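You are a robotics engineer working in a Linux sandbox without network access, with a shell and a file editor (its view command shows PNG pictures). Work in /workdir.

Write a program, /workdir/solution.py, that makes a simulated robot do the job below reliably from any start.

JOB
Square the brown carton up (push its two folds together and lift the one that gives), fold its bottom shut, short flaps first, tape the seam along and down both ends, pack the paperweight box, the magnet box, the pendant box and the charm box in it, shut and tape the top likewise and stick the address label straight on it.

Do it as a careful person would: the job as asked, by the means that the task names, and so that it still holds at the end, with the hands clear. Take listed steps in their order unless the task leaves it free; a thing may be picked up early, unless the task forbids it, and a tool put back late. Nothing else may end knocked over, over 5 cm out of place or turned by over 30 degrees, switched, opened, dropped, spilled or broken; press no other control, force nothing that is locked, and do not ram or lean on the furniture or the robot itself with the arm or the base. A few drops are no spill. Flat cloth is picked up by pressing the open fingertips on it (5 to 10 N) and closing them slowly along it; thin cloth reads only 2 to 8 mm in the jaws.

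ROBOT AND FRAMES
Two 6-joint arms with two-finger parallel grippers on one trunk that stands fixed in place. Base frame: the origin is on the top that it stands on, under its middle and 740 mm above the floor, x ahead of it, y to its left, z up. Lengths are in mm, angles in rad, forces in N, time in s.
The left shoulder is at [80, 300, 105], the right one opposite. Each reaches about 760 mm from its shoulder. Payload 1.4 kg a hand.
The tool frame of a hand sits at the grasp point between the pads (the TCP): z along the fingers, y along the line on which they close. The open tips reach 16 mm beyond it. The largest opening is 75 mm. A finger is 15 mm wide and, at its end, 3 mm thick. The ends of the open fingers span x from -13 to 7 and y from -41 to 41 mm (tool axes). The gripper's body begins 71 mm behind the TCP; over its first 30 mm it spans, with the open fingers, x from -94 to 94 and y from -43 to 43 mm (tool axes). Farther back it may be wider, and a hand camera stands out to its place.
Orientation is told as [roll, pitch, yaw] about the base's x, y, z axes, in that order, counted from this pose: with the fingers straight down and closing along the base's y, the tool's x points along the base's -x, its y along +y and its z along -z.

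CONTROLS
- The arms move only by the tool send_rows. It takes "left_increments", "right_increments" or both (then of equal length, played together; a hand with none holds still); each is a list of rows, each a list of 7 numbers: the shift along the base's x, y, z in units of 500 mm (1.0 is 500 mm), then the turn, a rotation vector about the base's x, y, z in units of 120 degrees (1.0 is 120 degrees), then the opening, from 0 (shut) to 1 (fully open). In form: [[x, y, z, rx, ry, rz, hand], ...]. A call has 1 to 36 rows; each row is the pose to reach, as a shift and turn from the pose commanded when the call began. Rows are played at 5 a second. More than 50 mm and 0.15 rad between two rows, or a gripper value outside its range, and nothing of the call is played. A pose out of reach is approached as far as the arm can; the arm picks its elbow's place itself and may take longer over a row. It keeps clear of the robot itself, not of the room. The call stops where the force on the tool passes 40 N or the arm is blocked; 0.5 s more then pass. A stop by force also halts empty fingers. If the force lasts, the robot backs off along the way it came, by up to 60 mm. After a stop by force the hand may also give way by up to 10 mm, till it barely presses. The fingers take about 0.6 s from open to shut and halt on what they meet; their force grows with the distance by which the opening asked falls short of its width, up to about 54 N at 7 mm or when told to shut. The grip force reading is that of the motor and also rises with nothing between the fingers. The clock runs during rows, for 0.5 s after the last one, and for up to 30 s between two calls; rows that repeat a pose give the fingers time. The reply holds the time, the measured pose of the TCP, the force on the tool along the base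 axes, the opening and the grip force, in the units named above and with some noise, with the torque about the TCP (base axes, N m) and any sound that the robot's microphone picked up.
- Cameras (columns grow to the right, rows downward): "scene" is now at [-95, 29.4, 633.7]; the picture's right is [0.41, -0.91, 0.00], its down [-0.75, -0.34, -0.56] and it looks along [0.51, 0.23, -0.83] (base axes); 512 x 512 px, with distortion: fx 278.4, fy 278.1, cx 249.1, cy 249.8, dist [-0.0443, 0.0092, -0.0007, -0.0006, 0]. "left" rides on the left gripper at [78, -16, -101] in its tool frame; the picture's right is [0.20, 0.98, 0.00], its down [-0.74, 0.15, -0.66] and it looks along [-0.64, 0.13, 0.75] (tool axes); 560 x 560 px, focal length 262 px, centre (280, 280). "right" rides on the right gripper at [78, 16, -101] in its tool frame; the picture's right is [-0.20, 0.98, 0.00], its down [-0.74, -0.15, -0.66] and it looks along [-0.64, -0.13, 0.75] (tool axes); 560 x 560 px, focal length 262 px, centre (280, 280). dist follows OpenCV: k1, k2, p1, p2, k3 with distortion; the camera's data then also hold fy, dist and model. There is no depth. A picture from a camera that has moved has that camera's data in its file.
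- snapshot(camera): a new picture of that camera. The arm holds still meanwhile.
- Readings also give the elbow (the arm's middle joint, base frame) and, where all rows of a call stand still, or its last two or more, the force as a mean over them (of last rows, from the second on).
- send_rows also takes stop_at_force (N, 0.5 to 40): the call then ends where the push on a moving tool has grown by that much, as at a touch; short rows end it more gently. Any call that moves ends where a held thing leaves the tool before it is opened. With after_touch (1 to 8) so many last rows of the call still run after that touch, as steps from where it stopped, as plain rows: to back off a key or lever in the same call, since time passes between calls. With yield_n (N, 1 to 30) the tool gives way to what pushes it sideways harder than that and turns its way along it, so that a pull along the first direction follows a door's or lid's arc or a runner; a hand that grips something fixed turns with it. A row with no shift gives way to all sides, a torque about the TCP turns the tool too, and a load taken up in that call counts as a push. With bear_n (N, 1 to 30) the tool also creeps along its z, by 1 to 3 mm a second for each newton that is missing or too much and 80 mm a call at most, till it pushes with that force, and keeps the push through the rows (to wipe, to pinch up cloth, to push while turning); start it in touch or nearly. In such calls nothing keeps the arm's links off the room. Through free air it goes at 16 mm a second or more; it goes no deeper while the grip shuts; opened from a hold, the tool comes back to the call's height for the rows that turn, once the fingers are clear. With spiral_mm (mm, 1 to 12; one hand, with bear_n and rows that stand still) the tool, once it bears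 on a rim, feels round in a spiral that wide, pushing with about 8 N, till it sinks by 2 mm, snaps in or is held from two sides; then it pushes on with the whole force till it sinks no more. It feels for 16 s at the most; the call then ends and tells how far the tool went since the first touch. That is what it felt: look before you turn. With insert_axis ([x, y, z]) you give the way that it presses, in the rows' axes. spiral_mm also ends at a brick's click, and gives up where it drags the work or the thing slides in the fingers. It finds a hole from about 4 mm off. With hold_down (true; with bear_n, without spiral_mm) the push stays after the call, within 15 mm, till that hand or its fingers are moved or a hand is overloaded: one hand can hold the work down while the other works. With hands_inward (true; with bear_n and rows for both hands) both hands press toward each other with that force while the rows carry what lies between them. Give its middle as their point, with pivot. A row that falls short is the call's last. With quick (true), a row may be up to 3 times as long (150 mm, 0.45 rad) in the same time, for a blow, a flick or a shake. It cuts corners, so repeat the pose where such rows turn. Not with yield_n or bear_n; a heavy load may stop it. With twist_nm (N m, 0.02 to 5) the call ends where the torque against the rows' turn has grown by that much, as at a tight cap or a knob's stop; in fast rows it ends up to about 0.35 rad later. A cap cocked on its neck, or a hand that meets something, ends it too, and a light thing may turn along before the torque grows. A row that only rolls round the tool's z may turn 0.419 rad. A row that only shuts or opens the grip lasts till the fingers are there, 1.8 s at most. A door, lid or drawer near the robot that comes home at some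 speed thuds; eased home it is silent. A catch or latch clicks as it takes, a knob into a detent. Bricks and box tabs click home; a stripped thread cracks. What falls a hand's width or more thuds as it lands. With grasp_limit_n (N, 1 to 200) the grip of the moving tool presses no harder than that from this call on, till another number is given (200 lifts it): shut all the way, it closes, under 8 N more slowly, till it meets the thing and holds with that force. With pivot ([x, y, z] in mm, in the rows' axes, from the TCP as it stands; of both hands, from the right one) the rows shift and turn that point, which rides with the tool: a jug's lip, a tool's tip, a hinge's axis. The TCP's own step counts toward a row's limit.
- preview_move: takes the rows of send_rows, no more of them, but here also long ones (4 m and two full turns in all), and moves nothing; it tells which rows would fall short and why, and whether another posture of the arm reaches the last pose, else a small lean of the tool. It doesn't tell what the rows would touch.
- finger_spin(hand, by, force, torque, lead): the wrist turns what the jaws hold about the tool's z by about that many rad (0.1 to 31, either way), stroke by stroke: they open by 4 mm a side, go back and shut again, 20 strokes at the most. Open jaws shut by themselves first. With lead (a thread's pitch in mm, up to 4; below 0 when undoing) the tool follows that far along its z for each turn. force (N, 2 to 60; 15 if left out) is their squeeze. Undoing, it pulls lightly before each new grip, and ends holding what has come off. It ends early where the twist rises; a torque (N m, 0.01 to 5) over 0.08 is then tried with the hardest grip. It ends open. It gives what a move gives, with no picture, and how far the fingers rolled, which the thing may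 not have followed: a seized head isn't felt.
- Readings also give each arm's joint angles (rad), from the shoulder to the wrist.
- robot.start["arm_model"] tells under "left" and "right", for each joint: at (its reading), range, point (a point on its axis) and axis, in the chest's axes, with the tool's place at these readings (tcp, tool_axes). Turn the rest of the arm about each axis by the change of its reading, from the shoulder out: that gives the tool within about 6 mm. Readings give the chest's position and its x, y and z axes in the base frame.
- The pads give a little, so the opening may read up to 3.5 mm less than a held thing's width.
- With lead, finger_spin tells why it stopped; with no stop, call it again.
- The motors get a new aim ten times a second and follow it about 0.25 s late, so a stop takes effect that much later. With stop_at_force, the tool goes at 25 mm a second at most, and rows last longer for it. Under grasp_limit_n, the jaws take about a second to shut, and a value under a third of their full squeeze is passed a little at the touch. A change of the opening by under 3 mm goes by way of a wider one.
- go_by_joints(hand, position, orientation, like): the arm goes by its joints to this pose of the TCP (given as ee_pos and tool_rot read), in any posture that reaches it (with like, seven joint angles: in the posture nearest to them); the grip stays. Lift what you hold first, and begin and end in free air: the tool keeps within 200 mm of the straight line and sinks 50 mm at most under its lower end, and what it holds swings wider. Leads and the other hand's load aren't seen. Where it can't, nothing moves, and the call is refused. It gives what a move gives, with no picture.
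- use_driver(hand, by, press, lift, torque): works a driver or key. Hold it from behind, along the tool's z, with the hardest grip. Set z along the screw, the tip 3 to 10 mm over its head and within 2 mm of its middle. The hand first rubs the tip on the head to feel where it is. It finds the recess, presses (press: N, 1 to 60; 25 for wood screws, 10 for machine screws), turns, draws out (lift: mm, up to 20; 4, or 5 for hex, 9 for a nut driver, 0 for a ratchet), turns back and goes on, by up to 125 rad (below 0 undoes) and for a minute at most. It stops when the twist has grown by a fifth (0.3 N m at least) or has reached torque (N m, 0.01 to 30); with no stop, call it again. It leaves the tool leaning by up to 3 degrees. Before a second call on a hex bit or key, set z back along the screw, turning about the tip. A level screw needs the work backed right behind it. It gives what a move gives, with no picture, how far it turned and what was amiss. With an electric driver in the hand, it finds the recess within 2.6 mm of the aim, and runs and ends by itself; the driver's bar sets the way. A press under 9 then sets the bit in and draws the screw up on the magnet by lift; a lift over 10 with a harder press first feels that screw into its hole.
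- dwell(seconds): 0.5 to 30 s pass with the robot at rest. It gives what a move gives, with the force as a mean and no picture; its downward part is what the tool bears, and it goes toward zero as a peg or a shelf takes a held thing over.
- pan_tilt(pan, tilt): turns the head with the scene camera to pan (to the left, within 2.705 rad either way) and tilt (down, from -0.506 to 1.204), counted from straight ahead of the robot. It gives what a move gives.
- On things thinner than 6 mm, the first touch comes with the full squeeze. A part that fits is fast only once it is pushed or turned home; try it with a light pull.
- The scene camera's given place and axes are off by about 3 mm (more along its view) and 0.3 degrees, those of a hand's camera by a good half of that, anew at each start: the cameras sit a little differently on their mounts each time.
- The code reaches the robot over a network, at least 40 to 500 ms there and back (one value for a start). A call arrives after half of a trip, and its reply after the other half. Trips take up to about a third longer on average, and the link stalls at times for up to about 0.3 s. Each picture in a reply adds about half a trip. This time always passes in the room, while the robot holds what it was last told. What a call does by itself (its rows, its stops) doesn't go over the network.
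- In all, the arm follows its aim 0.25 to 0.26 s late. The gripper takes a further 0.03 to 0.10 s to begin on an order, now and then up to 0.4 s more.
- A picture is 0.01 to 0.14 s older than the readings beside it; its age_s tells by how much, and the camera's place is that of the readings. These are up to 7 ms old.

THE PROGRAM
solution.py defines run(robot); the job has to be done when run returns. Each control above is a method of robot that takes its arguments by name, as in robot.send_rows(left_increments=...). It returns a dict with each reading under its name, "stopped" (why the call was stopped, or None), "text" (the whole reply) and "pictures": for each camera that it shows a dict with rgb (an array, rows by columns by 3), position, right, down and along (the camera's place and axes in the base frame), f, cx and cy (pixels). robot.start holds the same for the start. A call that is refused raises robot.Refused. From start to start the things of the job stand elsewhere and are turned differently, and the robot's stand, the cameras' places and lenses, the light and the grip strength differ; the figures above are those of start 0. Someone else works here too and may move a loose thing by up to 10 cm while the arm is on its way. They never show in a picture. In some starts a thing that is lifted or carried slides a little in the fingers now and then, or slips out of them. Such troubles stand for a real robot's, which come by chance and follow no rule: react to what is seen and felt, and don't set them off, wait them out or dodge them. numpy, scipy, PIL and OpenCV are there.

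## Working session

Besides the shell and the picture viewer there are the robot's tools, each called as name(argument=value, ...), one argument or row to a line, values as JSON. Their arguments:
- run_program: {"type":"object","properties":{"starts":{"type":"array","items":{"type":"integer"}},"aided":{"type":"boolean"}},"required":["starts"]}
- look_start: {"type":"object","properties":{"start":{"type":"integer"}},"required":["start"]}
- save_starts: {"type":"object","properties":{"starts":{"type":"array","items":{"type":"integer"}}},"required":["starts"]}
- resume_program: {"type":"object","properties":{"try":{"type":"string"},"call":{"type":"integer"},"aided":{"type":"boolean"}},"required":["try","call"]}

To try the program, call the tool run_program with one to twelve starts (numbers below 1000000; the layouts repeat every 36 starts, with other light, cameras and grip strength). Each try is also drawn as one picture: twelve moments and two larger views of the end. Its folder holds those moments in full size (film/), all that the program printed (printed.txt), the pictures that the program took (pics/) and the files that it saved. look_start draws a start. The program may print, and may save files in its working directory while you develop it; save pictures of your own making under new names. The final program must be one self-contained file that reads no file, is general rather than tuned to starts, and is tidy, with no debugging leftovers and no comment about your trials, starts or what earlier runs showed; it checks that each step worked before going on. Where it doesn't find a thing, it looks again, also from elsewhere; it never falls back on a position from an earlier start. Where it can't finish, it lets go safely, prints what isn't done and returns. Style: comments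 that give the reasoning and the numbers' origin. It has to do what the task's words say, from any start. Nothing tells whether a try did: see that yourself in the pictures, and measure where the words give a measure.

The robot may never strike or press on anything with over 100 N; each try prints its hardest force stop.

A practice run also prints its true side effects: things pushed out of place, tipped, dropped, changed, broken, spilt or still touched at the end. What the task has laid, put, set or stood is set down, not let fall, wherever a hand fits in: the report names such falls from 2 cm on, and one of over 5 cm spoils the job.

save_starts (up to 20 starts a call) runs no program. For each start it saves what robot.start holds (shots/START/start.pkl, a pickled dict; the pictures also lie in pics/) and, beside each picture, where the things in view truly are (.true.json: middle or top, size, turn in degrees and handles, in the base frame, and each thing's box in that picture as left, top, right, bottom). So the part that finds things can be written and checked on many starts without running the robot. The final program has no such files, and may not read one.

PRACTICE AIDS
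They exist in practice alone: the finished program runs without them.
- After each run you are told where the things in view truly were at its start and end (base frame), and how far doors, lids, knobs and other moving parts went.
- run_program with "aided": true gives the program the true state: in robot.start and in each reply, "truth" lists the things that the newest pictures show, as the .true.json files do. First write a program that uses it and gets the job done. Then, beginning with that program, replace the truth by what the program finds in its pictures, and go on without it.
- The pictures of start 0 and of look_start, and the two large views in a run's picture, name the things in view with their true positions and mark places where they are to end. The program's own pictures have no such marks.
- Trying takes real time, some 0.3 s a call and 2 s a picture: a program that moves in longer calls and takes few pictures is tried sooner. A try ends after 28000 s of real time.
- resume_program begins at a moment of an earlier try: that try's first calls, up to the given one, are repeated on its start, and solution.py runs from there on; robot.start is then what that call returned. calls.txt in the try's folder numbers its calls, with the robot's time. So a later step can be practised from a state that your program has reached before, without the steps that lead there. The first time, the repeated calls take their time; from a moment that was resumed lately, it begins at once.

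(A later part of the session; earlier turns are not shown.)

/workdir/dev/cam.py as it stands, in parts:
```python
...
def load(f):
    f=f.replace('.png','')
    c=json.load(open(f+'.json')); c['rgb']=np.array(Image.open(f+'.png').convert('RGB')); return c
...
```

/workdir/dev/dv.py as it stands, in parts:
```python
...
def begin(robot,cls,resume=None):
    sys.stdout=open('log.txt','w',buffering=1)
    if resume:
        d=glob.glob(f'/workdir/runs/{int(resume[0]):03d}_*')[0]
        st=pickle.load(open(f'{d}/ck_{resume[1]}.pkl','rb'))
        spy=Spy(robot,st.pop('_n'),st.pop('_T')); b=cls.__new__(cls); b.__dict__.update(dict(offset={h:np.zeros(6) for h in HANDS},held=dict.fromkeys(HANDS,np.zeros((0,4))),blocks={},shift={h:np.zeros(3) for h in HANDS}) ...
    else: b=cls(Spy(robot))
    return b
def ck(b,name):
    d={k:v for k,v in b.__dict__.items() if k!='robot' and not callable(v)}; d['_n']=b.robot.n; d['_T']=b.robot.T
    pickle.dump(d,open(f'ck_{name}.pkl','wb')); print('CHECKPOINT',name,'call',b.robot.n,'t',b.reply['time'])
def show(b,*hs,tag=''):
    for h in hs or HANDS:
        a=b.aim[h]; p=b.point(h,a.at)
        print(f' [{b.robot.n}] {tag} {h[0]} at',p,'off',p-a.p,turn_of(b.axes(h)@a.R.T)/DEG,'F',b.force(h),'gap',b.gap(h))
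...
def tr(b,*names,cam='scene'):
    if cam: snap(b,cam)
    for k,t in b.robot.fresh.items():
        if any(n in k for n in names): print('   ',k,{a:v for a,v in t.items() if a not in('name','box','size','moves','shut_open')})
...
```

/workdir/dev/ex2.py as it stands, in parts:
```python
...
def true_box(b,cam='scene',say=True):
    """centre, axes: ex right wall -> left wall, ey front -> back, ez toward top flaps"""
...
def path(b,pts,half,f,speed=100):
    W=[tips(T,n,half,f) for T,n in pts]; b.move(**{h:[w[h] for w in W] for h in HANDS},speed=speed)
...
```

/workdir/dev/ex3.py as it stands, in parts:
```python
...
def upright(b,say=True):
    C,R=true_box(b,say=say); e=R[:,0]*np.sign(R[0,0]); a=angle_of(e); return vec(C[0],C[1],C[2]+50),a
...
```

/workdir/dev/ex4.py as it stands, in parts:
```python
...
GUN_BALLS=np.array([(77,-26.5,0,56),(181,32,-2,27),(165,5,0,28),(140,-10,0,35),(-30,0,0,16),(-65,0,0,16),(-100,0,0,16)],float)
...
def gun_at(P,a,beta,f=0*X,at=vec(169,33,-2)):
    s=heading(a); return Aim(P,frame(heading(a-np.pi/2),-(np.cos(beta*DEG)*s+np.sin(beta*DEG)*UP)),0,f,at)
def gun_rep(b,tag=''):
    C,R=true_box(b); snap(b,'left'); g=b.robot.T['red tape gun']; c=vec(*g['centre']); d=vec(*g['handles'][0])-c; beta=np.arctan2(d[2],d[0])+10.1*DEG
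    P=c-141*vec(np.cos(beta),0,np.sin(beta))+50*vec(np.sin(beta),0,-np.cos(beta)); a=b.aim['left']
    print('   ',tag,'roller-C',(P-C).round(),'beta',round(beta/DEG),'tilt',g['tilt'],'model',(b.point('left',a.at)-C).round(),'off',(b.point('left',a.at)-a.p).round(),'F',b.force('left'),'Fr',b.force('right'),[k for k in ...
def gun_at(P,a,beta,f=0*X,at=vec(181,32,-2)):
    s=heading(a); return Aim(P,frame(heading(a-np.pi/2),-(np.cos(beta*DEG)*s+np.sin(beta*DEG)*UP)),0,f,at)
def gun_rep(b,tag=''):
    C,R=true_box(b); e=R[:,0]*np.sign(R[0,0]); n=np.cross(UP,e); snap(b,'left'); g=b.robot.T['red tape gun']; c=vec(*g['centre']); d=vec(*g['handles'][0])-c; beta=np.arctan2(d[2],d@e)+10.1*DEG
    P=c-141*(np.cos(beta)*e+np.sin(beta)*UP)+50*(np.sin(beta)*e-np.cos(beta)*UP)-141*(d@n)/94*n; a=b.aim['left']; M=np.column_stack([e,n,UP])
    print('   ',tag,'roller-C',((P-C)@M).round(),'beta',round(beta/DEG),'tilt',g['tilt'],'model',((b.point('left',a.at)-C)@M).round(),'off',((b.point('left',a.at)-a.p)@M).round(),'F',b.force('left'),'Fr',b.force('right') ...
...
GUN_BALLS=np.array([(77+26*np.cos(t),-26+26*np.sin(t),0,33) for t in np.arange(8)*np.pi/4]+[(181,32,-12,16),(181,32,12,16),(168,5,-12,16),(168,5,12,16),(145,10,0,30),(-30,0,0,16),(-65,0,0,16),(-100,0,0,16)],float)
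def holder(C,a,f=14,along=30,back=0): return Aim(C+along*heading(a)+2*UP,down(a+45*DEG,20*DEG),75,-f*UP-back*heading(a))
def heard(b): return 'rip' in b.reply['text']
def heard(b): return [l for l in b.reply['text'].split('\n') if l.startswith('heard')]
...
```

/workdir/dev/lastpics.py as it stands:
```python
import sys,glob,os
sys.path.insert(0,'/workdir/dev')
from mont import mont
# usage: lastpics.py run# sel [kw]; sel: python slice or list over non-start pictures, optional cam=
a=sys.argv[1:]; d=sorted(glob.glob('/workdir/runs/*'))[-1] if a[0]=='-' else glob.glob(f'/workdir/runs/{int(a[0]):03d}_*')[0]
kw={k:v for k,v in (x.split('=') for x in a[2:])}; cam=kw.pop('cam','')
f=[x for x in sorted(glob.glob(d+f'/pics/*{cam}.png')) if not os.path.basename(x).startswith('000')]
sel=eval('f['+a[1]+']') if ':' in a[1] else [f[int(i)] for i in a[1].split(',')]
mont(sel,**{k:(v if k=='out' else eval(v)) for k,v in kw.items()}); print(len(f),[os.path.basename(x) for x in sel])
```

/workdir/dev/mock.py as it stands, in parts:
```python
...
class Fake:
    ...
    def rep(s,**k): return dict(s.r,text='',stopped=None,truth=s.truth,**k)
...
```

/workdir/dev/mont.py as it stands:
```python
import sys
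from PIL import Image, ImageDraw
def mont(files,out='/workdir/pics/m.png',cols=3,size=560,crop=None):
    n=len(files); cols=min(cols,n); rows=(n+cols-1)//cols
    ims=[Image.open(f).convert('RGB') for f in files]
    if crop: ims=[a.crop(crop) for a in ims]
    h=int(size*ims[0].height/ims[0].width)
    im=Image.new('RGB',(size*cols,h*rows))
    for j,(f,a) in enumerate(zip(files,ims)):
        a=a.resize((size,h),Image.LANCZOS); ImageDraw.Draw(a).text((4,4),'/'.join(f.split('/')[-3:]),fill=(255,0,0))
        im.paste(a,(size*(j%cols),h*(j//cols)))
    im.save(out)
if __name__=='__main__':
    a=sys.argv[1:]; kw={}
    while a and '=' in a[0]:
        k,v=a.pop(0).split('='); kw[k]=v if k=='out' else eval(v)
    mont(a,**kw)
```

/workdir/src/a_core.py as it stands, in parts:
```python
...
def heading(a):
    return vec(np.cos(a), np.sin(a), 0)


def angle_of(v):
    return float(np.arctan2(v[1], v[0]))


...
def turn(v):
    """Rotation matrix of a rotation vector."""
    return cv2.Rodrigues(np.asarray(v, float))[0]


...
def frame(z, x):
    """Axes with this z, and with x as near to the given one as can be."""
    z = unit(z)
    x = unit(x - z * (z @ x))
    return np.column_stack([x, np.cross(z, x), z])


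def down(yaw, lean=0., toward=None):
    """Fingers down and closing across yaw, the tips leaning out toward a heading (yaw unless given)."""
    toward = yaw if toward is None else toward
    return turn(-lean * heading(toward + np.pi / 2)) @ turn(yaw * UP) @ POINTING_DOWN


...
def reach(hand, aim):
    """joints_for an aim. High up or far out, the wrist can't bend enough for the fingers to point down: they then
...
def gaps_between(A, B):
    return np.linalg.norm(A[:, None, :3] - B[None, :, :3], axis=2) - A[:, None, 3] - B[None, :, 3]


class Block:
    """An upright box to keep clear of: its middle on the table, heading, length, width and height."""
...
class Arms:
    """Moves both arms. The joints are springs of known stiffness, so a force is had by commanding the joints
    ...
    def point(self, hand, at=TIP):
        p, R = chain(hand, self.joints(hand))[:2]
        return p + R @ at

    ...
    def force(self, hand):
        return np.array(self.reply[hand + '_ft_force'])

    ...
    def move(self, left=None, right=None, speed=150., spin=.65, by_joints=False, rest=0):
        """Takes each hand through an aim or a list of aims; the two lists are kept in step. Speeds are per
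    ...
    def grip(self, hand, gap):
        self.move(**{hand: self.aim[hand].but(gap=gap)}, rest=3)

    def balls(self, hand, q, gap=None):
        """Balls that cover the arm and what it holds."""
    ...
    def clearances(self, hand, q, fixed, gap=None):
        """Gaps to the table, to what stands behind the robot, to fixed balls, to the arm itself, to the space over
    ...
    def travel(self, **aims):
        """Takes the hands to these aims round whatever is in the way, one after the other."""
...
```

```bash
cd /workdir && cat > dev/f7.py <<'E'
from ex4 import *
b=Arms.__new__(Arms); b.held={'left':GUN_BALLS,'right':np.zeros((0,4))}; b.aim={h:Aim(0*X,np.eye(3),20) for h in HANDS}; b.blocks={}; b.load=dict.fromkeys(HANDS)
NEAR=[(-140,30,100),(-135,-55,100),(-116,-55,100),(-119,24,100),(-70,13,95)]; FAR=[(50,13,60),(98,13,55),(136,22,50),(136,-12,38),(125,-60,28)]
def ev(Cx,Cy,a,top):
    C=vec(Cx,Cy,top); e,n=heading(a),heading(a+np.pi/2); out=[]
    for K,H in((NEAR,holder(C,a)),(FAR,Aim(C-50*e-25*n,down(a+75*DEG,30*DEG),30))):
        qr,mr=reach('right',H); Br=b.balls('right',qr,H.gap); m=9; c=[999]*4
        for x,z,be in K:
            q,mm=reach('left',gun_at(C+x*e+z*UP,a,be)); m=min(m,mm); cl=b.clearances('left',q,MAST_BALLS,20); B=b.balls('left',q,20)
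            c=np.minimum(c,[cl[2],cl[3],cl[4],gaps_between(B,Br).min()])
        out+=[round(m,2),round(mr,2),c.round()]
    return out
for top in (174,105):
  for Cx,Cy,a in [(317,-64,12),(290,-64,12),(290,-64,25),(290,-30,25),(290,0,25),(290,0,40),(290,30,40),(300,-30,40),(300,30,55),(310,0,70),(320,0,90)]:
    print(top,Cx,Cy,a,*ev(Cx,Cy,a*DEG,top))
E
cd dev && python3 f7.py
```

```text
174 317 -64 12 0.8 0.25 [ 71. 225. 116.  25.] 0.24 0.32 [209. 203. 266.  -8.]
174 290 -64 12 0.79 0.27 [ 46. 224. 111.  31.] 0.44 0.33 [209. 210. 242.  -8.]
174 290 -64 25 0.91 0.24 [ 37. 242. 141.   6.] 0.59 0.2 [209. 234. 194.  -8.]
174 290 -30 25 0.84 0.22 [ 39. 230. 108.  15.] 0.52 0.26 [209. 225. 179.  -8.]
174 290 0 25 0.76 0.19 [ 39. 218.  79.  21.] 0.45 0.3 [209. 218. 168.  -8.]
174 290 0 40 0.72 0.13 [ 30. 242. 124. -15.] 0.6 0.13 [209. 223. 114.  -8.]
174 290 30 40 0.71 0.1 [ 33. 232.  95.  -8.] 0.51 0.15 [209. 213. 105.  -8.]
174 300 -30 40 0.76 0.15 [ 46. 243. 155. -26.] 0.68 0.1 [209. 237. 135.  -6.]
174 300 30 55 0.53 0.1 [ 53. 243. 148. -55.] 0.66 0.1 [209. 195.  64.   6.]
174 310 0 70 0.37 0.1 [ 87. 242. 232. -54.] 0.39 0.1 [209. 160.  43.  22.]
174 320 0 90 -0.13 0.1 [ 87. 218. 302. -68.] 0.23 -0.28 [208.  90. -34.  30.]
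105 317 -64 12 0.56 0.54 [ 39. 195. 116.  29.] 0.43 0.59 [209. 214. 266.  -8.]
105 290 -64 12 0.55 0.56 [ 15. 193. 111.  32.] 0.45 0.6 [209. 219. 242.  -8.]
105 290 -64 25 0.71 0.52 [ 15. 220. 141.   6.] 0.59 0.48 [209. 234. 194.  -8.]
105 290 -30 25 0.6 0.51 [  9. 202. 108.  16.] 0.52 0.54 [209. 233. 179.  -8.]
105 290 0 25 0.51 0.49 [  9. 185.  79.  23.] 0.45 0.58 [209. 227. 168.  -8.]
105 290 0 40 0.72 0.44 [  8. 220. 124. -12.] 0.53 0.4 [209. 219. 114.  -8.]
105 290 30 40 0.62 0.41 [ 12. 204.  95.  -4.] 0.51 0.44 [209. 205. 105.  -8.]
105 300 -30 40 0.76 0.45 [ 26. 232. 155. -22.] 0.54 0.35 [209. 228. 135.  -8.]
105 300 30 55 0.53 0.31 [ 31. 234. 148. -35.] 0.45 0.21 [209. 183.  64.  -8.]
105 310 0 70 0.37 0.23 [ 69. 241. 232. -56.] 0.2 0.1 [208. 128.  43.   1.]
105 320 0 90 0.15 0.1 [109. 243. 302. -77.] -0.04 -0.28 [186.  34. -34.  12.]
```

```bash
cd /workdir && cat > solution.py <<'E'
import sys; sys.path.insert(0,'/workdir/dev')
from ex4 import *
@guard
def run(robot):
    b=begin(robot,Arms,(56,'ontop'))
    C,a=upright(b); e,n=heading(a),heading(a+np.pi/2); C=C+2.5*UP; M=np.column_stack([e,n,UP])
    G=lambda x,z,beta,f=0*X:gun_at(C+x*e+z*UP,a,beta,f,vec(190,37,-2))
    def now(): return ((b.point('left',b.aim['left'].at)-C)@M).round()
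    b.move(left=G(45,12,55,-8*UP),speed=60); print(now(),heard(b)); gun_rep(b)
    H=Aim(C-55*e-25*n,down(a+75*DEG,30*DEG),30,-12*UP)
    b.move(right=[H.but(50*UP-100*n,push=0*X),H.but(30*UP,push=0*X)],by_joints=True); b.move(right=H,speed=60); show(b,'right')
    b.move(left=G(93,12,50,-8*UP),speed=50); print(now(),heard(b)); gun_rep(b)
    b.move(left=[G(93,22,50),G(128,20,45),G(128,-12,35)],speed=60); print('round',now(),heard(b)); gun_rep(b); ck(b,'round')
    b.move(left=G(116,-12,33,-7*e),speed=50,rest=2); print('press',now(),heard(b)); gun_rep(b); x=now()[0]
    for z in (-25,-40,-55):
        b.move(left=G(x,z,28,-7*e),speed=40); print(z,now(),heard(b))
    gun_rep(b); ck(b,'down')
    for be in (35,42,50):
        b.move(left=G(x,-55,be,-6*e),speed=40); print('beta',be,now(),heard(b)); gun_rep(b)
E
python3 dev/mock.py "upright=(317,-64,121,12)"
```

```text
MOCK ok a 50 [ -9.  14. -24.] []
     roller-C [-64. -12.  65.] beta 71 tilt 92 model [-9. 14. 29.] off [-63.  14.  31.] F [-1.2 -0.8  2.3] Fr [1.9 0.  2.4] 
```

resume_program(
  try="056_start13",
  call=166,
  aided=true,
)

```text
start 13: the program ran to its end; ended at 257 s after 29 calls; force stops 0; side effects: order carton back bottom is still touched; order gun is still touched; picture: runs/058_start13/film.png
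truly, at the start (base frame, mm): brown carton middle [247.0, -187.0, 2.0], turned 98.0 degrees; paperweight box middle [182.0, -502.0, 28.0], turned -129.0 degrees; brown carton inside top [292.0, -181.0, 74.0], turned 98.0 degrees; magnet box middle [115.0, -576.0, 28.0], turned -137.0 degrees; pendant box middle [257.0, -568.0, 28.0], turned -134.0 degrees; charm box middle [190.0, -643.0, 28.0], turned -126.0 degrees; address label middle [277.0, 312.0, 75.0], turned 121.0 degrees; brown carton left bottom flap middle [333.0, -205.0, 8.0], turned to 0.0 degrees (shut 90.0, open 0.0); label feeder middle [254.0, 299.0, 38.0], turned 121.0 degrees; brown carton front bottom flap middle [333.0, -175.0, 2.0], turned to 0.0 degrees (shut 90.0, open 0.0); brown carton left wall middle [252.0, -217.0, 8.0], turned to 2.0 degrees (shut 90.0, open 0.0); brown carton left top flap middle [170.0, -229.0, 8.0], turned to 0.0 degrees (shut 90.0, open 0.0); brown carton front top flap middle [162.0, -199.0, 2.0], turned to 0.0 degrees (shut 90.0, open 0.0); red tape gun middle [208.0, 115.0, 29.0], turned -175.0 degrees; brown carton back bottom flap middle [313.0, -37.0, 11.0], turned to 0.0 degrees (shut 90.0, open 0.0); brown carton back wall middle [228.0, -49.0, 11.0], turned to 178.0 degrees (shut 90.0, open 0.0)
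truly, at the end (base frame, mm): brown carton middle [305.0, 7.0, 121.0], turned -168.0 degrees; paperweight box middle [182.0, -502.0, 28.0], turned -129.0 degrees; brown carton inside top [319.0, -63.0, 166.0], turned -168.0 degrees; magnet box middle [115.0, -576.0, 28.0], turned -137.0 degrees; pendant box middle [257.0, -568.0, 28.0], turned -134.0 degrees; address label middle [277.0, 312.0, 75.0], turned 121.0 degrees; brown carton right bottom flap middle [253.0, -78.0, 168.0], turned to 90.0 degrees (shut 90.0, open 0.0); brown carton back bottom flap middle [323.0, -99.0, 172.0], turned to 90.3 degrees (shut 90.0, open 0.0); red tape gun middle [391.0, -52.0, 305.0], turned -172.0 degrees; brown carton right wall middle [218.0, -85.0, 121.0], turned to 88.3 degrees (shut 90.0, open 0.0); brown carton back wall middle [330.0, -134.0, 121.0], turned to 91.7 degrees (shut 90.0, open 0.0); brown carton front bottom flap middle [312.0, -28.0, 172.0], turned to 90.3 degrees (shut 90.0, open 0.0); brown carton left bottom flap middle [382.0, -49.0, 168.0], turned to 90.0 degrees (shut 90.0, open 0.0); brown carton right top flap middle [218.0, -85.0, 39.0], turned to 0.0 degrees (shut 90.0, open 0.0); brown carton back top flap middle [330.0, -134.0, 35.0], turned to 0.3 degrees (shut 90.0, open 0.0); brown carton left wall middle [417.0, -43.0, 121.0], turned to 88.3 degrees (shut 90.0, open 0.0)
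truly, parts that move: brown carton left bottom flap turns from 90 (shut) to 0 (open) degrees: 0 at the start, 0 to 90 on the way, 90 at the end; brown carton front bottom flap turns from 90 (shut) to 0 (open) degrees: 0 at the start, 0 to 90.3 on the way, 90.3 at the end; brown carton left wall turns from 90 (shut) to 0 (open) degrees: 2 at the start, 2 to 88.3 on the way, 88.3 at the end; brown carton left top flap turns from 90 (shut) to 0 (open) degrees: 0 at the start, 0 to 0 on the way, 0 at the end; brown carton front top flap turns from 90 (shut) to 0 (open) degrees: 0 at the start, 0 to 1.4 on the way, 1.4 at the end; brown carton back bottom flap turns from 90 (shut) to 0 (open) degrees: 0 at the start, 0 to 90.3 on the way, 90.3 at the end; brown carton back wall turns from 90 (shut) to 0 (open) degrees: 178 at the start, 91.7 to 178 on the way, 91.7 at the end; brown carton right bottom flap turns from 90 (shut) to 0 (open) degrees: 90 at the start, 90 to 90 on the way, 90 at the end
```

```bash
cd /workdir && dev/log
```

```text
/workdir/runs/058_start13 00:04
   BOX [318. -65. 121.] ex [98. 21. -0.] ez [  -0.    0. -100.] th 88 bb=90 fb=90 lb=90 rb=90
  >> 168 heard: rip, rip
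[43.  2.  6.] ['heard: rip, rip']
   BOX [318. -65. 121.] ex [98. 21. -0.] ez [  -0.    0. -100.] th 88 bb=90 fb=90 lb=90 rb=90
     roller-C [ 34. -12.  65.] beta 55 tilt 91 model [43.  2. 58.] off [-2.  2. -6.] F [-3.6  0.8  1.7] Fr [1.3 1.5 1.9] 
  >> 171 heard: rip
 [172]  r at [ 261.5 -113.2  171.8] off [ -7.7 -12.8  -2. ] [-3.2  1.8 -0.6] F [ 0.1 -0.9 14.6] gap 29.5
  >> 173 heard: rip
[91.  1.  5.] ['heard: rip']
   BOX [318. -64. 121.] ex [98. 21. -0.] ez [  -0.   -0. -100.] th 88 bb=90 fb=90 lb=90 rb=90
     roller-C [ 82. -14.  65.] beta 51 tilt 90 model [91.  1. 57.] off [-2.  1. -7.] F [-1.7 -0.9  2.2] Fr [-0.3 -0.3 14. ] 
round [130.  -2.  -2.] []
   BOX [318. -64. 121.] ex [98. 21. -0.] ez [  -0.   -0. -100.] th 88 bb=90 fb=90 lb=90 rb=90
     roller-C [123. -18.  60.] beta 38 tilt 92 model [130.  -3.  51.] off [ 2. -2. 10.] F [-4.   0.8 -4.7] Fr [-0.6 -0.2 13.8] 
CHECKPOINT round call 178 t 242.7
  >> 179 heard: rip, snap
press [65. 14.  7.] ['heard: rip, snap']
   BOX [317. -64. 121.] ex [98. 20. -0.] ez [  -0.   -0. -100.] th 88 bb=90 fb=90 lb=90 rb=90
     roller-C [59.  1. 68.] beta 24 tilt 89 model [65. 13. 59.] off [-51.  14.  19.] F [ 3.9 -1.  -2.7] Fr [ 0.  -0.7 15.5] 
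-25 [12. 21.  4.] []
  >> 183 heard: rip
-40 [ 7. 22.  3.] ['heard: rip']
  >> 184 heard: rip
-55 [ 3. 23.  2.] ['heard: rip']
   BOX [317. -64. 121.] ex [98. 21. -0.] ez [  -0.    0. -100.] th 88 bb=90 fb=90 lb=90 rb=90
     roller-C [-3.  9. 65.] beta 13 tilt 89 model [ 3. 22. 55.] off [-62.  23.  57.] F [ 5.2 -1.4  2.6] Fr [-0.9 -0.7 14.2] 
CHECKPOINT down call 186 t 250.2
beta 35 [ 0. 21.  3.] []
   BOX [317. -64. 121.] ex [98. 21. -0.] ez [  -0.    0. -100.] th 88 bb=90 fb=90 lb=90 rb=90
     roller-C [-6. 10. 66.] beta 19 tilt 89 model [ 0. 21. 55.] off [-65.  21.  58.] F [ 5.8 -0.6  1.9] Fr [-0.5 -0.2 14.4] 
beta 42 [-8. 20.  3.] []
   BOX [317. -64. 121.] ex [98. 21. -0.] ez [  -0.    0. -100.] th 88 bb=90 fb=90 lb=90 rb=90
     roller-C [-15.   7.  66.] beta 25 tilt 90 model [-8. 20. 56.] off [-73.  20.  58.] F [ 1.5 -0.1  3.1] Fr [-1.2 -0.4 14. ] 
  >> 193 heard: rip
beta 50 [-12.  17.   4.] ['heard: rip']
   BOX [317. -64. 121.] ex [98. 21. -0.] ez [  -0.    0. -100.] th 88 bb=90 fb=90 lb=90 rb=90
     roller-C [-16.   5.  65.] beta 33 tilt 90 model [-12.  16.  56.] off [-77.  17.  59.] F [3.7 0.4 5.4] Fr [-0.8 -1.4 13.2] 
```

```bash
cd /workdir && python3 dev/lastpics.py - 2:12 cols=4 size=400
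```

```text
18 ['213_scene.png', '214_left.png', '218_scene.png', '219_left.png', '221_scene.png', '222_left.png', '224_scene.png', '225_left.png', '229_scene.png', '230_left.png']
```

View /workdir/pics/m.png

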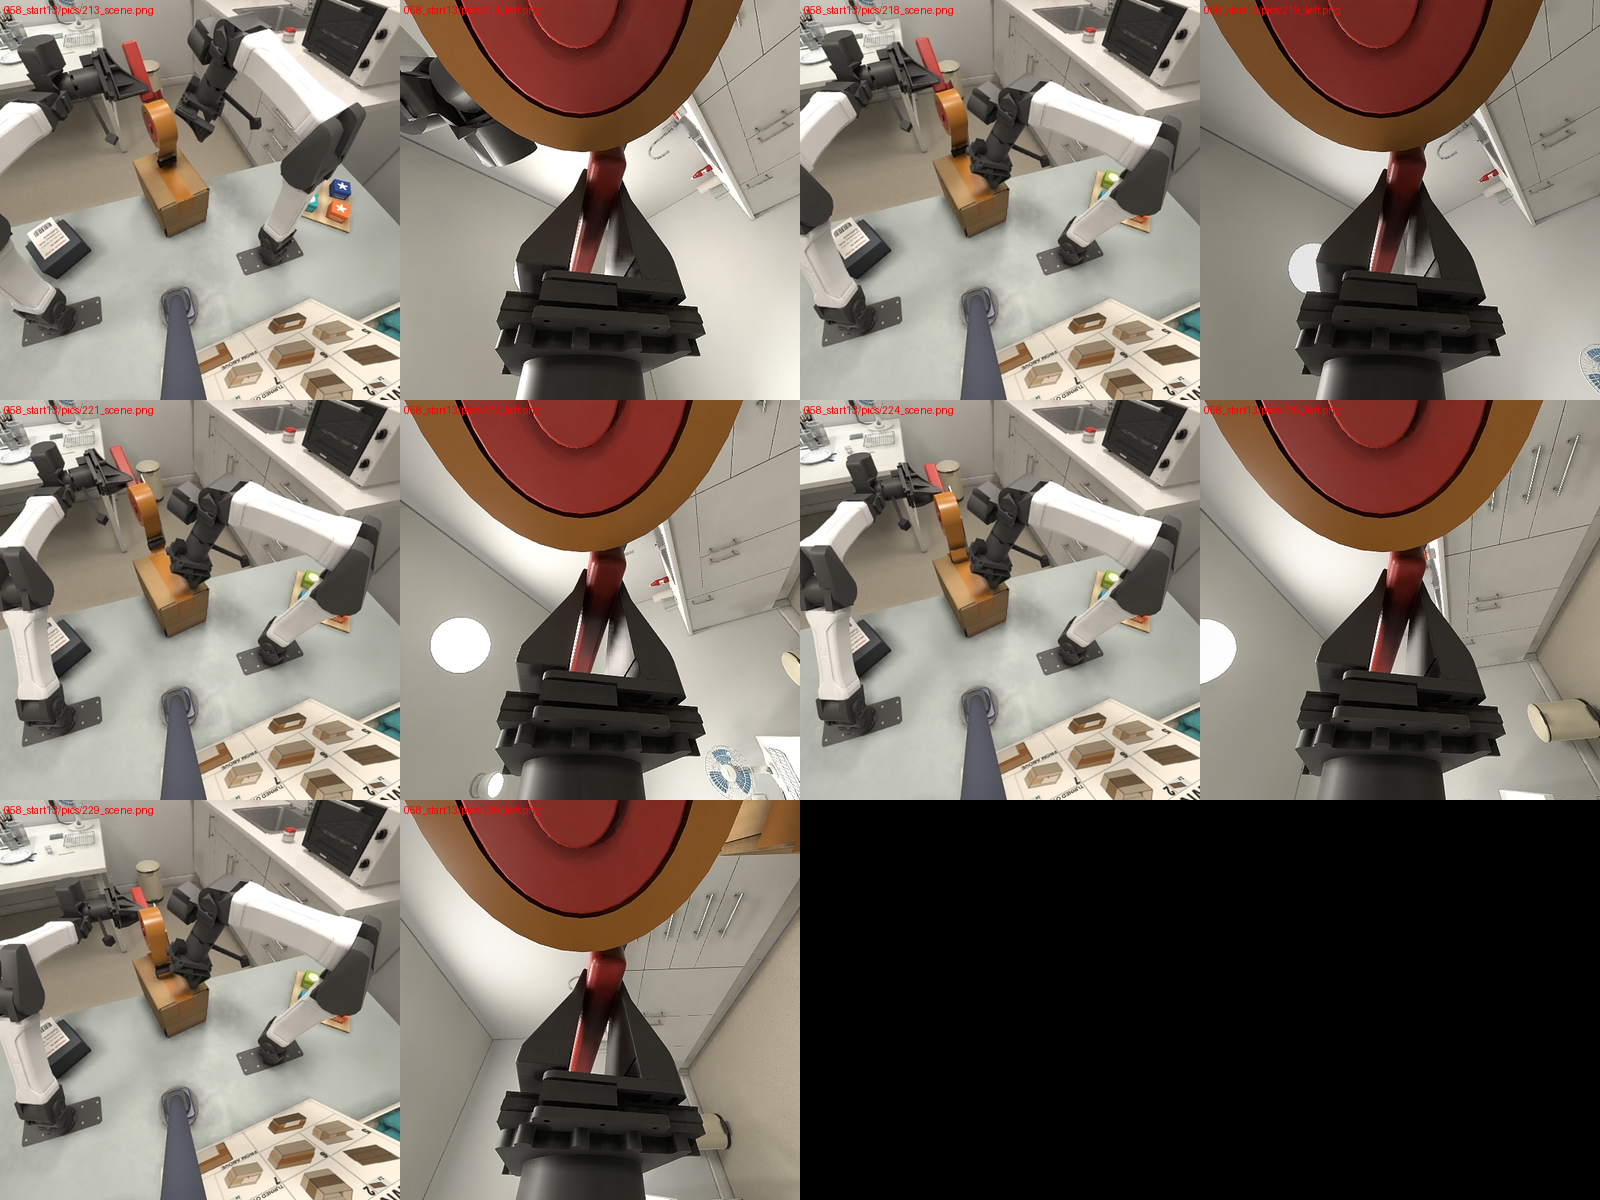

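```bash
cd /workdir && cat > solution.py <<'E'
import sys; sys.path.insert(0,'/workdir/dev')
from ex4 import *
@guard
def run(robot):
    b=begin(robot,Arms,(58,'round'))
    C,a=upright(b); e,n=heading(a),heading(a+np.pi/2); C=C+2.5*UP; M=np.column_stack([e,n,UP])
    G=lambda x,z,beta,f=0*X:gun_at(C+x*e+z*UP,a,beta,f,vec(190,37,-2))
    def now(): return ((b.point('left',b.aim['left'].at)-C)@M).round()
    b.move(left=G(130,-38,33),speed=50); print(now(),heard(b)); gun_rep(b); z=now()[2]
    b.move(left=G(122,z-3,33,-7*e),speed=50,rest=2); print('press',now(),heard(b)); gun_rep(b); x=now()[0]
    for z in (-45,-60,-75):
        b.move(left=G(x,z,28,-7*e),speed=40); print(z,now(),heard(b))
    gun_rep(b); ck(b,'down'); z=now()[2]
    for be in (35,42,50):
        b.move(left=G(x,z,be,-6*e),speed=40); print('beta',be,now(),heard(b)); gun_rep(b)
    b.move(left=G(x,z,50)); 
    for d in (10,20,30): b.move(left=G(x+d,z,50),speed=40); print('away',d,now(),heard(b))
E
python3 dev/mock.py "upright=(317,-64,121,12)"
```

```text
MOCK ok 50.] off [-64.  15.  32.] F [-4.   0.8 -4.7] Fr [-0.6 -0.2 13.8] 
away 10 [ 76.  -7. -10.] []
away 20 [ 86.  -7. -10.] []
away 30 [ 95.  -7. -10.] []
```

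resume_program(
  try="058_start13",
  call=178,
  aided=true,
)

```text
start 13: the program ran to its end; ended at 264 s after 25 calls; force stops 0; side effects: order carton back bottom is still touched; order gun is still touched; picture: runs/059_start13/film.png
truly, at the start (base frame, mm): brown carton middle [247.0, -187.0, 2.0], turned 98.0 degrees; paperweight box middle [182.0, -502.0, 28.0], turned -129.0 degrees; brown carton inside top [292.0, -181.0, 74.0], turned 98.0 degrees; magnet box middle [115.0, -576.0, 28.0], turned -137.0 degrees; pendant box middle [257.0, -568.0, 28.0], turned -134.0 degrees; charm box middle [190.0, -643.0, 28.0], turned -126.0 degrees; address label middle [277.0, 312.0, 75.0], turned 121.0 degrees; brown carton left bottom flap middle [333.0, -205.0, 8.0], turned to 0.0 degrees (shut 90.0, open 0.0); label feeder middle [254.0, 299.0, 38.0], turned 121.0 degrees; brown carton front bottom flap middle [333.0, -175.0, 2.0], turned to 0.0 degrees (shut 90.0, open 0.0); brown carton left wall middle [252.0, -217.0, 8.0], turned to 2.0 degrees (shut 90.0, open 0.0); brown carton left top flap middle [170.0, -229.0, 8.0], turned to 0.0 degrees (shut 90.0, open 0.0); brown carton front top flap middle [162.0, -199.0, 2.0], turned to 0.0 degrees (shut 90.0, open 0.0); red tape gun middle [208.0, 115.0, 29.0], turned -175.0 degrees; brown carton back bottom flap middle [313.0, -37.0, 11.0], turned to 0.0 degrees (shut 90.0, open 0.0); brown carton back wall middle [228.0, -49.0, 11.0], turned to 178.0 degrees (shut 90.0, open 0.0)
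truly, at the end (base frame, mm): brown carton middle [296.0, 10.0, 121.0], turned -165.0 degrees; paperweight box middle [182.0, -502.0, 28.0], turned -129.0 degrees; brown carton inside top [315.0, -59.0, 166.0], turned -165.0 degrees; magnet box middle [115.0, -576.0, 28.0], turned -137.0 degrees; pendant box middle [257.0, -568.0, 28.0], turned -134.0 degrees; address label middle [277.0, 312.0, 75.0], turned 121.0 degrees; brown carton right bottom flap middle [249.0, -77.0, 168.0], turned to 90.0 degrees (shut 90.0, open 0.0); brown carton back bottom flap middle [320.0, -95.0, 172.0], turned to 90.3 degrees (shut 90.0, open 0.0); red tape gun middle [503.0, -39.0, 265.0], turned -165.0 degrees; brown carton right wall middle [214.0, -85.0, 121.0], turned to 88.4 degrees (shut 90.0, open 0.0); brown carton back wall middle [329.0, -130.0, 121.0], turned to 91.6 degrees (shut 90.0, open 0.0); brown carton front bottom flap middle [305.0, -24.0, 172.0], turned to 90.3 degrees (shut 90.0, open 0.0); brown carton right top flap middle [214.0, -85.0, 39.0], turned to 0.0 degrees (shut 90.0, open 0.0); brown carton back top flap middle [329.0, -130.0, 35.0], turned to -0.0 degrees (shut 90.0, open 0.0); brown carton left wall middle [411.0, -34.0, 121.0], turned to 88.4 degrees (shut 90.0, open 0.0); brown carton front top flap middle [297.0, 10.0, 35.0], turned to 1.3 degrees (shut 90.0, open 0.0)
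truly, parts that move: brown carton left bottom flap turns from 90 (shut) to 0 (open) degrees: 0 at the start, 0 to 90 on the way, 90 at the end; brown carton front bottom flap turns from 90 (shut) to 0 (open) degrees: 0 at the start, 0 to 90.3 on the way, 90.3 at the end; brown carton left wall turns from 90 (shut) to 0 (open) degrees: 2 at the start, 2 to 88.4 on the way, 88.4 at the end; brown carton left top flap turns from 90 (shut) to 0 (open) degrees: 0 at the start, 0 to 0 on the way, 0 at the end; brown carton front top flap turns from 90 (shut) to 0 (open) degrees: 0 at the start, 0 to 1.3 on the way, 1.3 at the end; brown carton back bottom flap turns from 90 (shut) to 0 (open) degrees: 0 at the start, 0 to 90.3 on the way, 90.3 at the end; brown carton back wall turns from 90 (shut) to 0 (open) degrees: 178 at the start, 91.6 to 178 on the way, 91.6 at the end; brown carton right bottom flap turns from 90 (shut) to 0 (open) degrees: 90 at the start, 90 to 90 on the way, 90 at the end
```

```bash
cd /workdir && dev/log
```

```text
/workdir/runs/059_start13 00:08
   BOX [318. -64. 121.] ex [98. 21. -0.] ez [  -0.   -0. -100.] th 88 bb=90 fb=90 lb=90 rb=90
[132.  -2. -26.] []
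   BOX [318. -64. 121.] ex [98. 21. -0.] ez [  -0.   -0. -100.] th 88 bb=90 fb=90 lb=90 rb=90
     roller-C [127. -17.  34.] beta 36 tilt 92 model [132.  -2.  26.] off [ 2. -2. 12.] F [ 0.6 -0.1 -1.8] Fr [ 0.5 -0.6 14.1] 
  >> 183 heard: rip
press [112.   5. -25.] ['heard: rip']
   BOX [314. -61. 121.] ex [97. 24. -0.] ez [  -0.    0. -100.] th 88 bb=90 fb=90 lb=90 rb=90
     roller-C [113. -17.  36.] beta 32 tilt 90 model [114.  -3.  28.] off [-10.   5.   4.] F [ 5.6  2.2 -3.7] Fr [-1.1  0.5 12.6] 
-45 [110.   0. -41.] []
-60 [110.   0. -55.] []
-75 [110.  -1. -64.] []
   BOX [313. -60. 121.] ex [97. 25. -0.] ez [  -0.   -0. -100.] th 88 bb=90 fb=90 lb=90 rb=90
     roller-C [113. -22.  -4.] beta 30 tilt 91 model [113. -10. -12.] off [-2. -0. 11.] F [ 5.6  0.9 -2.3] Fr [-0.8 -0.6 14. ] 
CHECKPOINT down call 190 t 252.7
beta 35 [110.   2. -69.] []
   BOX [313. -60. 121.] ex [97. 25. -0.] ez [  -0.   -0. -100.] th 88 bb=90 fb=90 lb=90 rb=90
     roller-C [114. -21.  -9.] beta 34 tilt 90 model [113.  -7. -16.] off [-2.  2. -5.] F [11.6  0.2 -2.9] Fr [-0.5 -1.2 14.1] 
beta 42 [109.   2. -67.] []
   BOX [313. -60. 121.] ex [97. 25. -0.] ez [  -0.    0. -100.] th 88 bb=90 fb=90 lb=90 rb=90
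     roller-C [114. -22.  -8.] beta 42 tilt 90 model [113.  -8. -14.] off [-3.  2. -3.] F [ 7.4  0.4 -3.6] Fr [-1.3 -0.9 14.2] 
  >> 197 heard: snap
beta 50 [110.   3. -65.] ['heard: snap']
   BOX [313. -60. 121.] ex [97. 25. -0.] ez [  -0.   -0. -100.] th 88 bb=90 fb=90 lb=90 rb=90
     roller-C [115. -20.  -7.] beta 50 tilt 91 model [114.  -8. -13.] off [-2.  3. -1.] F [11.3 -0.7 -1.9] Fr [-1.1 -0.9 13.3] 
away 10 [125.  -1. -56.] []
away 20 [133.  -2. -59.] []
away 30 [145.  -2. -58.] []
```

View /workdir/runs/059_start13/film.png

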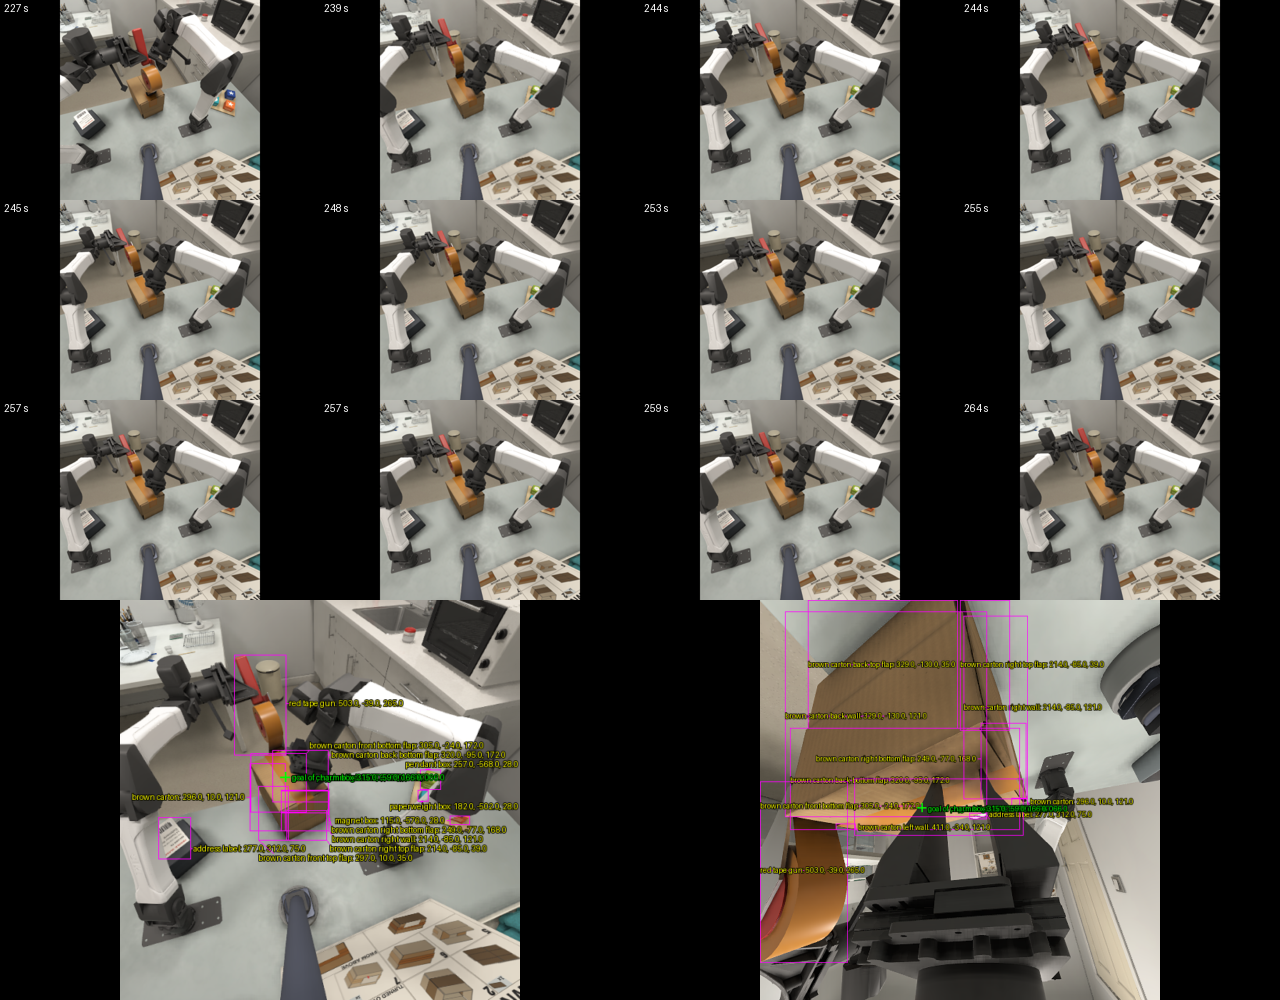

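```bash
cd /workdir && ls runs/059_start13/film; cat runs/059_start13/calls.txt | tail -30
```

```text
00_227s.png
01_239s.png
02_244s.png
03_244s.png
04_245s.png
05_248s.png
06_253s.png
07_255s.png
08_257s.png
09_257s.png
10_259s.png
11_264s.png
174 238.2 s snapshot
175 238.5 s snapshot
176 242.7 s send_rows
177 242.9 s snapshot
178 243.2 s snapshot
179 243.5 s snapshot
180 245.2 s send_rows
181 245.4 s snapshot
182 245.7 s snapshot
183 247.9 s send_rows
184 248.1 s snapshot
185 248.4 s snapshot
186 250.0 s send_rows
187 251.4 s send_rows
188 252.7 s send_rows
189 252.9 s snapshot
190 253.2 s snapshot
191 254.8 s send_rows
192 255.1 s snapshot
193 255.4 s snapshot
194 256.8 s send_rows
195 257.0 s snapshot
196 257.3 s snapshot
197 259.0 s send_rows
198 259.2 s snapshot
199 259.5 s snapshot
200 260.9 s send_rows
201 262.1 s send_rows
202 263.2 s send_rows
203 264.4 s send_rows
```

```bash
cd /workdir
cat > solution.py <<'E'
import sys; sys.path.insert(0,'/workdir/dev')
from ex4 import *
@guard
def run(robot):
    b=begin(robot,Arms,(58,'round'))
    C,a=upright(b); e,n=heading(a),heading(a+np.pi/2); C=C+2.5*UP; M=np.column_stack([e,n,UP])
    G=lambda x,z,beta,f=0*X:gun_at(C+x*e+z*UP,a,beta,f,vec(190,37,-2))
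    def now(): return ((b.point('left',b.aim['left'].at)-C)@M).round()
    H=b.aim['right']
    b.move(left=G(130,-36,33),speed=50); print(now(),heard(b)); z=now()[2]
    b.move(left=G(116,z-3,33,-9*e),right=H.but(push=-16*UP+4*e),speed=50,rest=2); print('press',now(),heard(b)); gun_rep(b); x=now()[0]
    for z in (-40,-50,-60,-70,-80):
        b.move(left=G(x,z,30,-10*e),speed=40); print(z,now(),heard(b),b.force('left'))
    gun_rep(b); ck(b,'down'); z=now()[2]
    for be in (42,48,54):
        b.move(left=G(x,z,be,-6*e),speed=40); print('beta',be,now(),heard(b))
        if 'snap' in str(heard(b)): break
    b.move(left=G(x,z,45),right=H); b.move(left=[G(x+25,z,45),G(x+25,50,60)]); print(heard(b)); gun_rep(b)
    b.move(right=[H.but(30*UP,push=0*X),H.but(70*UP-130*n,push=0*X)]); 
    A=b.gun_home; b.blocks['carton']=Block(C,a,207,147,C[2]); b.travel(left=A.but(130*UP,gap=0)); b.move(left=A.but(gap=0),speed=80); b.load['left']=None; b.held['left']=np.zeros((0,4)); b.grip('left',60); b.move(left=A.but(110*UP))
    tr(b,'gun'); true_box(b); ck(b,'taped')
E
python3 dev/mock.py "upright=(317,-64,121,12)"
```

```text
MOCK ok , 307.0], 'yaw': -166.0, 'tilt': 92, 'foot_top_z': [162.0, 452.0], 'handles': [[601.0, -15.0, 351.0]]}
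CHECKPOINT taped call 199 t 276.49999999999994
```

resume_program(
  try="058_start13",
  call=178,
  aided=true,
)

```text
start 13: the program ran to its end; ended at 275 s after 25 calls; force stops 0; side effects: none; picture: runs/060_start13/film.png
truly, at the start (base frame, mm): brown carton middle [247.0, -187.0, 2.0], turned 98.0 degrees; paperweight box middle [182.0, -502.0, 28.0], turned -129.0 degrees; brown carton inside top [292.0, -181.0, 74.0], turned 98.0 degrees; magnet box middle [115.0, -576.0, 28.0], turned -137.0 degrees; pendant box middle [257.0, -568.0, 28.0], turned -134.0 degrees; charm box middle [190.0, -643.0, 28.0], turned -126.0 degrees; address label middle [277.0, 312.0, 75.0], turned 121.0 degrees; brown carton left bottom flap middle [333.0, -205.0, 8.0], turned to 0.0 degrees (shut 90.0, open 0.0); label feeder middle [254.0, 299.0, 38.0], turned 121.0 degrees; brown carton front bottom flap middle [333.0, -175.0, 2.0], turned to 0.0 degrees (shut 90.0, open 0.0); brown carton left wall middle [252.0, -217.0, 8.0], turned to 2.0 degrees (shut 90.0, open 0.0); brown carton left top flap middle [170.0, -229.0, 8.0], turned to 0.0 degrees (shut 90.0, open 0.0); brown carton front top flap middle [162.0, -199.0, 2.0], turned to 0.0 degrees (shut 90.0, open 0.0); red tape gun middle [208.0, 115.0, 29.0], turned -175.0 degrees; brown carton back bottom flap middle [313.0, -37.0, 11.0], turned to 0.0 degrees (shut 90.0, open 0.0); brown carton back wall middle [228.0, -49.0, 11.0], turned to 178.0 degrees (shut 90.0, open 0.0)
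truly, at the end (base frame, mm): brown carton middle [301.0, 9.0, 122.0], turned -167.0 degrees; paperweight box middle [182.0, -502.0, 28.0], turned -129.0 degrees; brown carton inside top [317.0, -61.0, 166.0], turned -167.0 degrees; magnet box middle [115.0, -576.0, 28.0], turned -137.0 degrees; pendant box middle [257.0, -568.0, 28.0], turned -134.0 degrees; charm box middle [190.0, -643.0, 28.0], turned -126.0 degrees; address label middle [277.0, 312.0, 75.0], turned 121.0 degrees; red tape gun middle [221.0, 494.0, 29.0], turned -178.0 degrees; brown carton back bottom flap middle [322.0, -97.0, 172.0], turned to 90.3 degrees (shut 90.0, open 0.0); brown carton back wall middle [330.0, -132.0, 122.0], turned to 91.6 degrees (shut 90.0, open 0.0); brown carton right bottom flap middle [251.0, -78.0, 168.0], turned to 90.0 degrees (shut 90.0, open 0.0); brown carton right wall middle [216.0, -85.0, 122.0], turned to 88.4 degrees (shut 90.0, open 0.0); brown carton front bottom flap middle [309.0, -26.0, 172.0], turned to 90.3 degrees (shut 90.0, open 0.0); label feeder middle [254.0, 299.0, 38.0], turned 121.0 degrees; brown carton back top flap middle [330.0, -132.0, 35.0], turned to -0.1 degrees (shut 90.0, open 0.0); brown carton right top flap middle [216.0, -85.0, 39.0], turned to 0.0 degrees (shut 90.0, open 0.0)
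truly, parts that move: brown carton left bottom flap turns from 90 (shut) to 0 (open) degrees: 0 at the start, 0 to 0 on the way, 0 at the end; brown carton front bottom flap turns from 90 (shut) to 0 (open) degrees: 0 at the start, 0 to 90.3 on the way, 90.3 at the end; brown carton left wall turns from 90 (shut) to 0 (open) degrees: 2 at the start, 2 to 2 on the way, 2 at the end; brown carton left top flap turns from 90 (shut) to 0 (open) degrees: 0 at the start, 0 to 0 on the way, 0 at the end; brown carton front top flap turns from 90 (shut) to 0 (open) degrees: 0 at the start, 0 to 1.5 on the way, 1.4 at the end; brown carton back bottom flap turns from 90 (shut) to 0 (open) degrees: 0 at the start, 0 to 90.3 on the way, 90.3 at the end; brown carton back wall turns from 90 (shut) to 0 (open) degrees: 178 at the start, 91.6 to 178 on the way, 91.6 at the end; brown carton right bottom flap turns from 90 (shut) to 0 (open) degrees: 90 at the start, 90 to 90 on the way, 90 at the end
```

```bash
cd /workdir && dev/log
```

```text
/workdir/runs/060_start13 00:14
   BOX [318. -64. 121.] ex [98. 21. -0.] ez [  -0.    0. -100.] th 88 bb=90 fb=90 rb=90
[132.  -2. -23.] []
  >> 181 heard: rip
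press [110.   5. -28.] ['heard: rip']
   BOX [316. -62. 121.] ex [97. 22. -0.] ez [  -0.    0. -100.] th 88 bb=90 fb=90 rb=90
     roller-C [115. -12.  29.] beta 34 tilt 91 model [111.   1.  24.] off [-6.  5. -2.] F [14.4  0.  -2.5] Fr [-4.5 -1.2 18.4] 
-40 [108.   3. -39.] [] [13.8  1.1 -1.8]
-50 [108.   3. -49.] [] [12.6  0.7 -1.3]
-60 [108.   3. -57.] [] [12.1  1.3 -1.9]
-70 [108.   3. -63.] [] [11.   1.8 -2.5]
-80 [108.   3. -71.] [] [10.2  2.  -1.9]
   BOX [315. -62. 121.] ex [97. 23. -0.] ez [  -0.    0. -100.] th 88 bb=90 fb=90 rb=90
     roller-C [114. -13. -13.] beta 33 tilt 91 model [110.  -2. -18.] off [-2.  3.  9.] F [10.2  2.  -1.9] Fr [-4.2 -1.6 16.8] 
CHECKPOINT down call 190 t 254.0
beta 42 [110.   1. -78.] []
  >> 192 heard: snap
beta 48 [110.   2. -71.] ['heard: snap']
[]
   BOX [315. -62. 121.] ex [97. 23. -0.] ez [  -0.    0. -100.] th 88 bb=90 fb=90 rb=90
     roller-C [135. -18. 119.] beta 62 tilt 92 model [138.  -6. 113.] off [ 1.  0. 10.] F [ 3.4  0.3 -2.6] Fr [-1.3  0.1 13. ] 
    red tape gun {'centre': [221.0, 494.0, 29.0], 'yaw': -178.0, 'tilt': 0, 'foot_top_z': [0.0, 58.0], 'handles': [[313.0, 514.0, 29.0]]}
   BOX [315. -62. 122.] ex [97. 23.  0.] ez [   0.    0. -100.] th 88 bb=90 fb=90 rb=90
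CHECKPOINT taped call 203 t 274.3
```

```bash
cd /workdir && cat > dev/ex5.py <<'E'
from ex4 import *
def clamp(T,a,phi,half,f,slant=(0,0),gap=40,sg=1,lift=0):
    e,n=heading(a),heading(a+np.pi/2); W={}
    for h,s,sl in zip(HANDS,(1,-1),slant):
        sl=sl*DEG*np.cos(phi*DEG); R=turn(sg*phi*DEG*n)@frame(-s*n*np.cos(sl)+e*np.sin(sl),sg*e)
        W[h]=Aim(T+s*half*n,R,gap,-s*f*n+lift*UP)
    return W
def go(b,*ws,**k): b.move(**{h:[w[h] for w in ws] for h in HANDS},**k)
def flip(b,f=7,to=(300,-64,20),sg=1):
    C,R=true_box(b); a=angle_of(R[:,0]*np.sign(R[0,0])); b.blocks['carton']=Block(C,a,207,147,175); T=C-20*UP; S=(0,30)
    b.travel(**clamp(T,a,0,105,0,S,sg=sg)); go(b,clamp(T,a,0,74,2,S,sg=sg),speed=60); half=(b.point('left')-b.point('right'))@heading(a+np.pi/2)/2; print('half',half)
    go(b,clamp(T,a,0,half,f,S,sg=sg)); rep(b); show(b); M=vec(300,0,175)
    go(b,clamp(T+25*UP,a,0,half,f,S,sg=sg,lift=.6),clamp(M,0,0,half,f,(10,10),sg=sg,lift=.6),speed=100); rep(b); show(b)
    for p in (45,90,135,180): go(b,clamp(M,0,p-22,half,f,(10,10),sg=sg,lift=.6),clamp(M,0,p,half,f,(10,10),sg=sg,lift=.6)); rep(b)
    show(b); a=to[2]*DEG; T=vec(*to[:2],72); S=(0,35)
    go(b,clamp(T+25*UP,a,180,half,f,S,sg=sg,lift=.6),speed=100); rep(b); go(b,clamp(T-3*UP,a,180,half,f,S,sg=sg),speed=50); rep(b); show(b)
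    go(b,clamp(T,a,180,half,0,S,sg=sg),clamp(T+15*UP,a,180,half+35,0,S,sg=sg),speed=80); true_box(b)
E
cat > solution.py <<'E'
import sys; sys.path.insert(0,'/workdir/dev')
from ex5 import *
@guard
def run(robot):
    b=begin(robot,Arms,(60,'taped'))
    b.blocks['gun']=Block((221,494),0,310,125,60)
    flip(b); ck(b,'flipped')
E
python3 dev/mock.py "flip=(315,-62,122,13)"
```

```text
MOCK o(b,clamp(T,a,0,74,2,S,sg=sg),speed=60); half=(b.point('left')-b.point('right'))@heading(a+np.pi/2)/2; print('half',half)
    ~~~~~~~~^^^^^^^^^^^^^^^^^^^^^^^^^^^^^^
  File "/workdir/src/a_core.py", line 358, in travel
    detour = self.route(order[0], aims[order[0]])
  File "/workdir/src/a_core.py", line 323, in route
    start, end, fixed = self.sent[hand], self.command(hand, aim), self.fixed_balls(hand)
                                         ~~~~~~~~~~~~^^^^^^^^^^^
  File "/workdir/src/a_core.py", line 218, in command
    raise Trouble(f'the {hand} hand cannot reach {aim.p.round()} {q.round(2)}')
dv.Trouble: the right hand cannot reach [ 339. -164.  102.] [-0.1  0.3  3.  -1.8 -1.4 -1.6]
```

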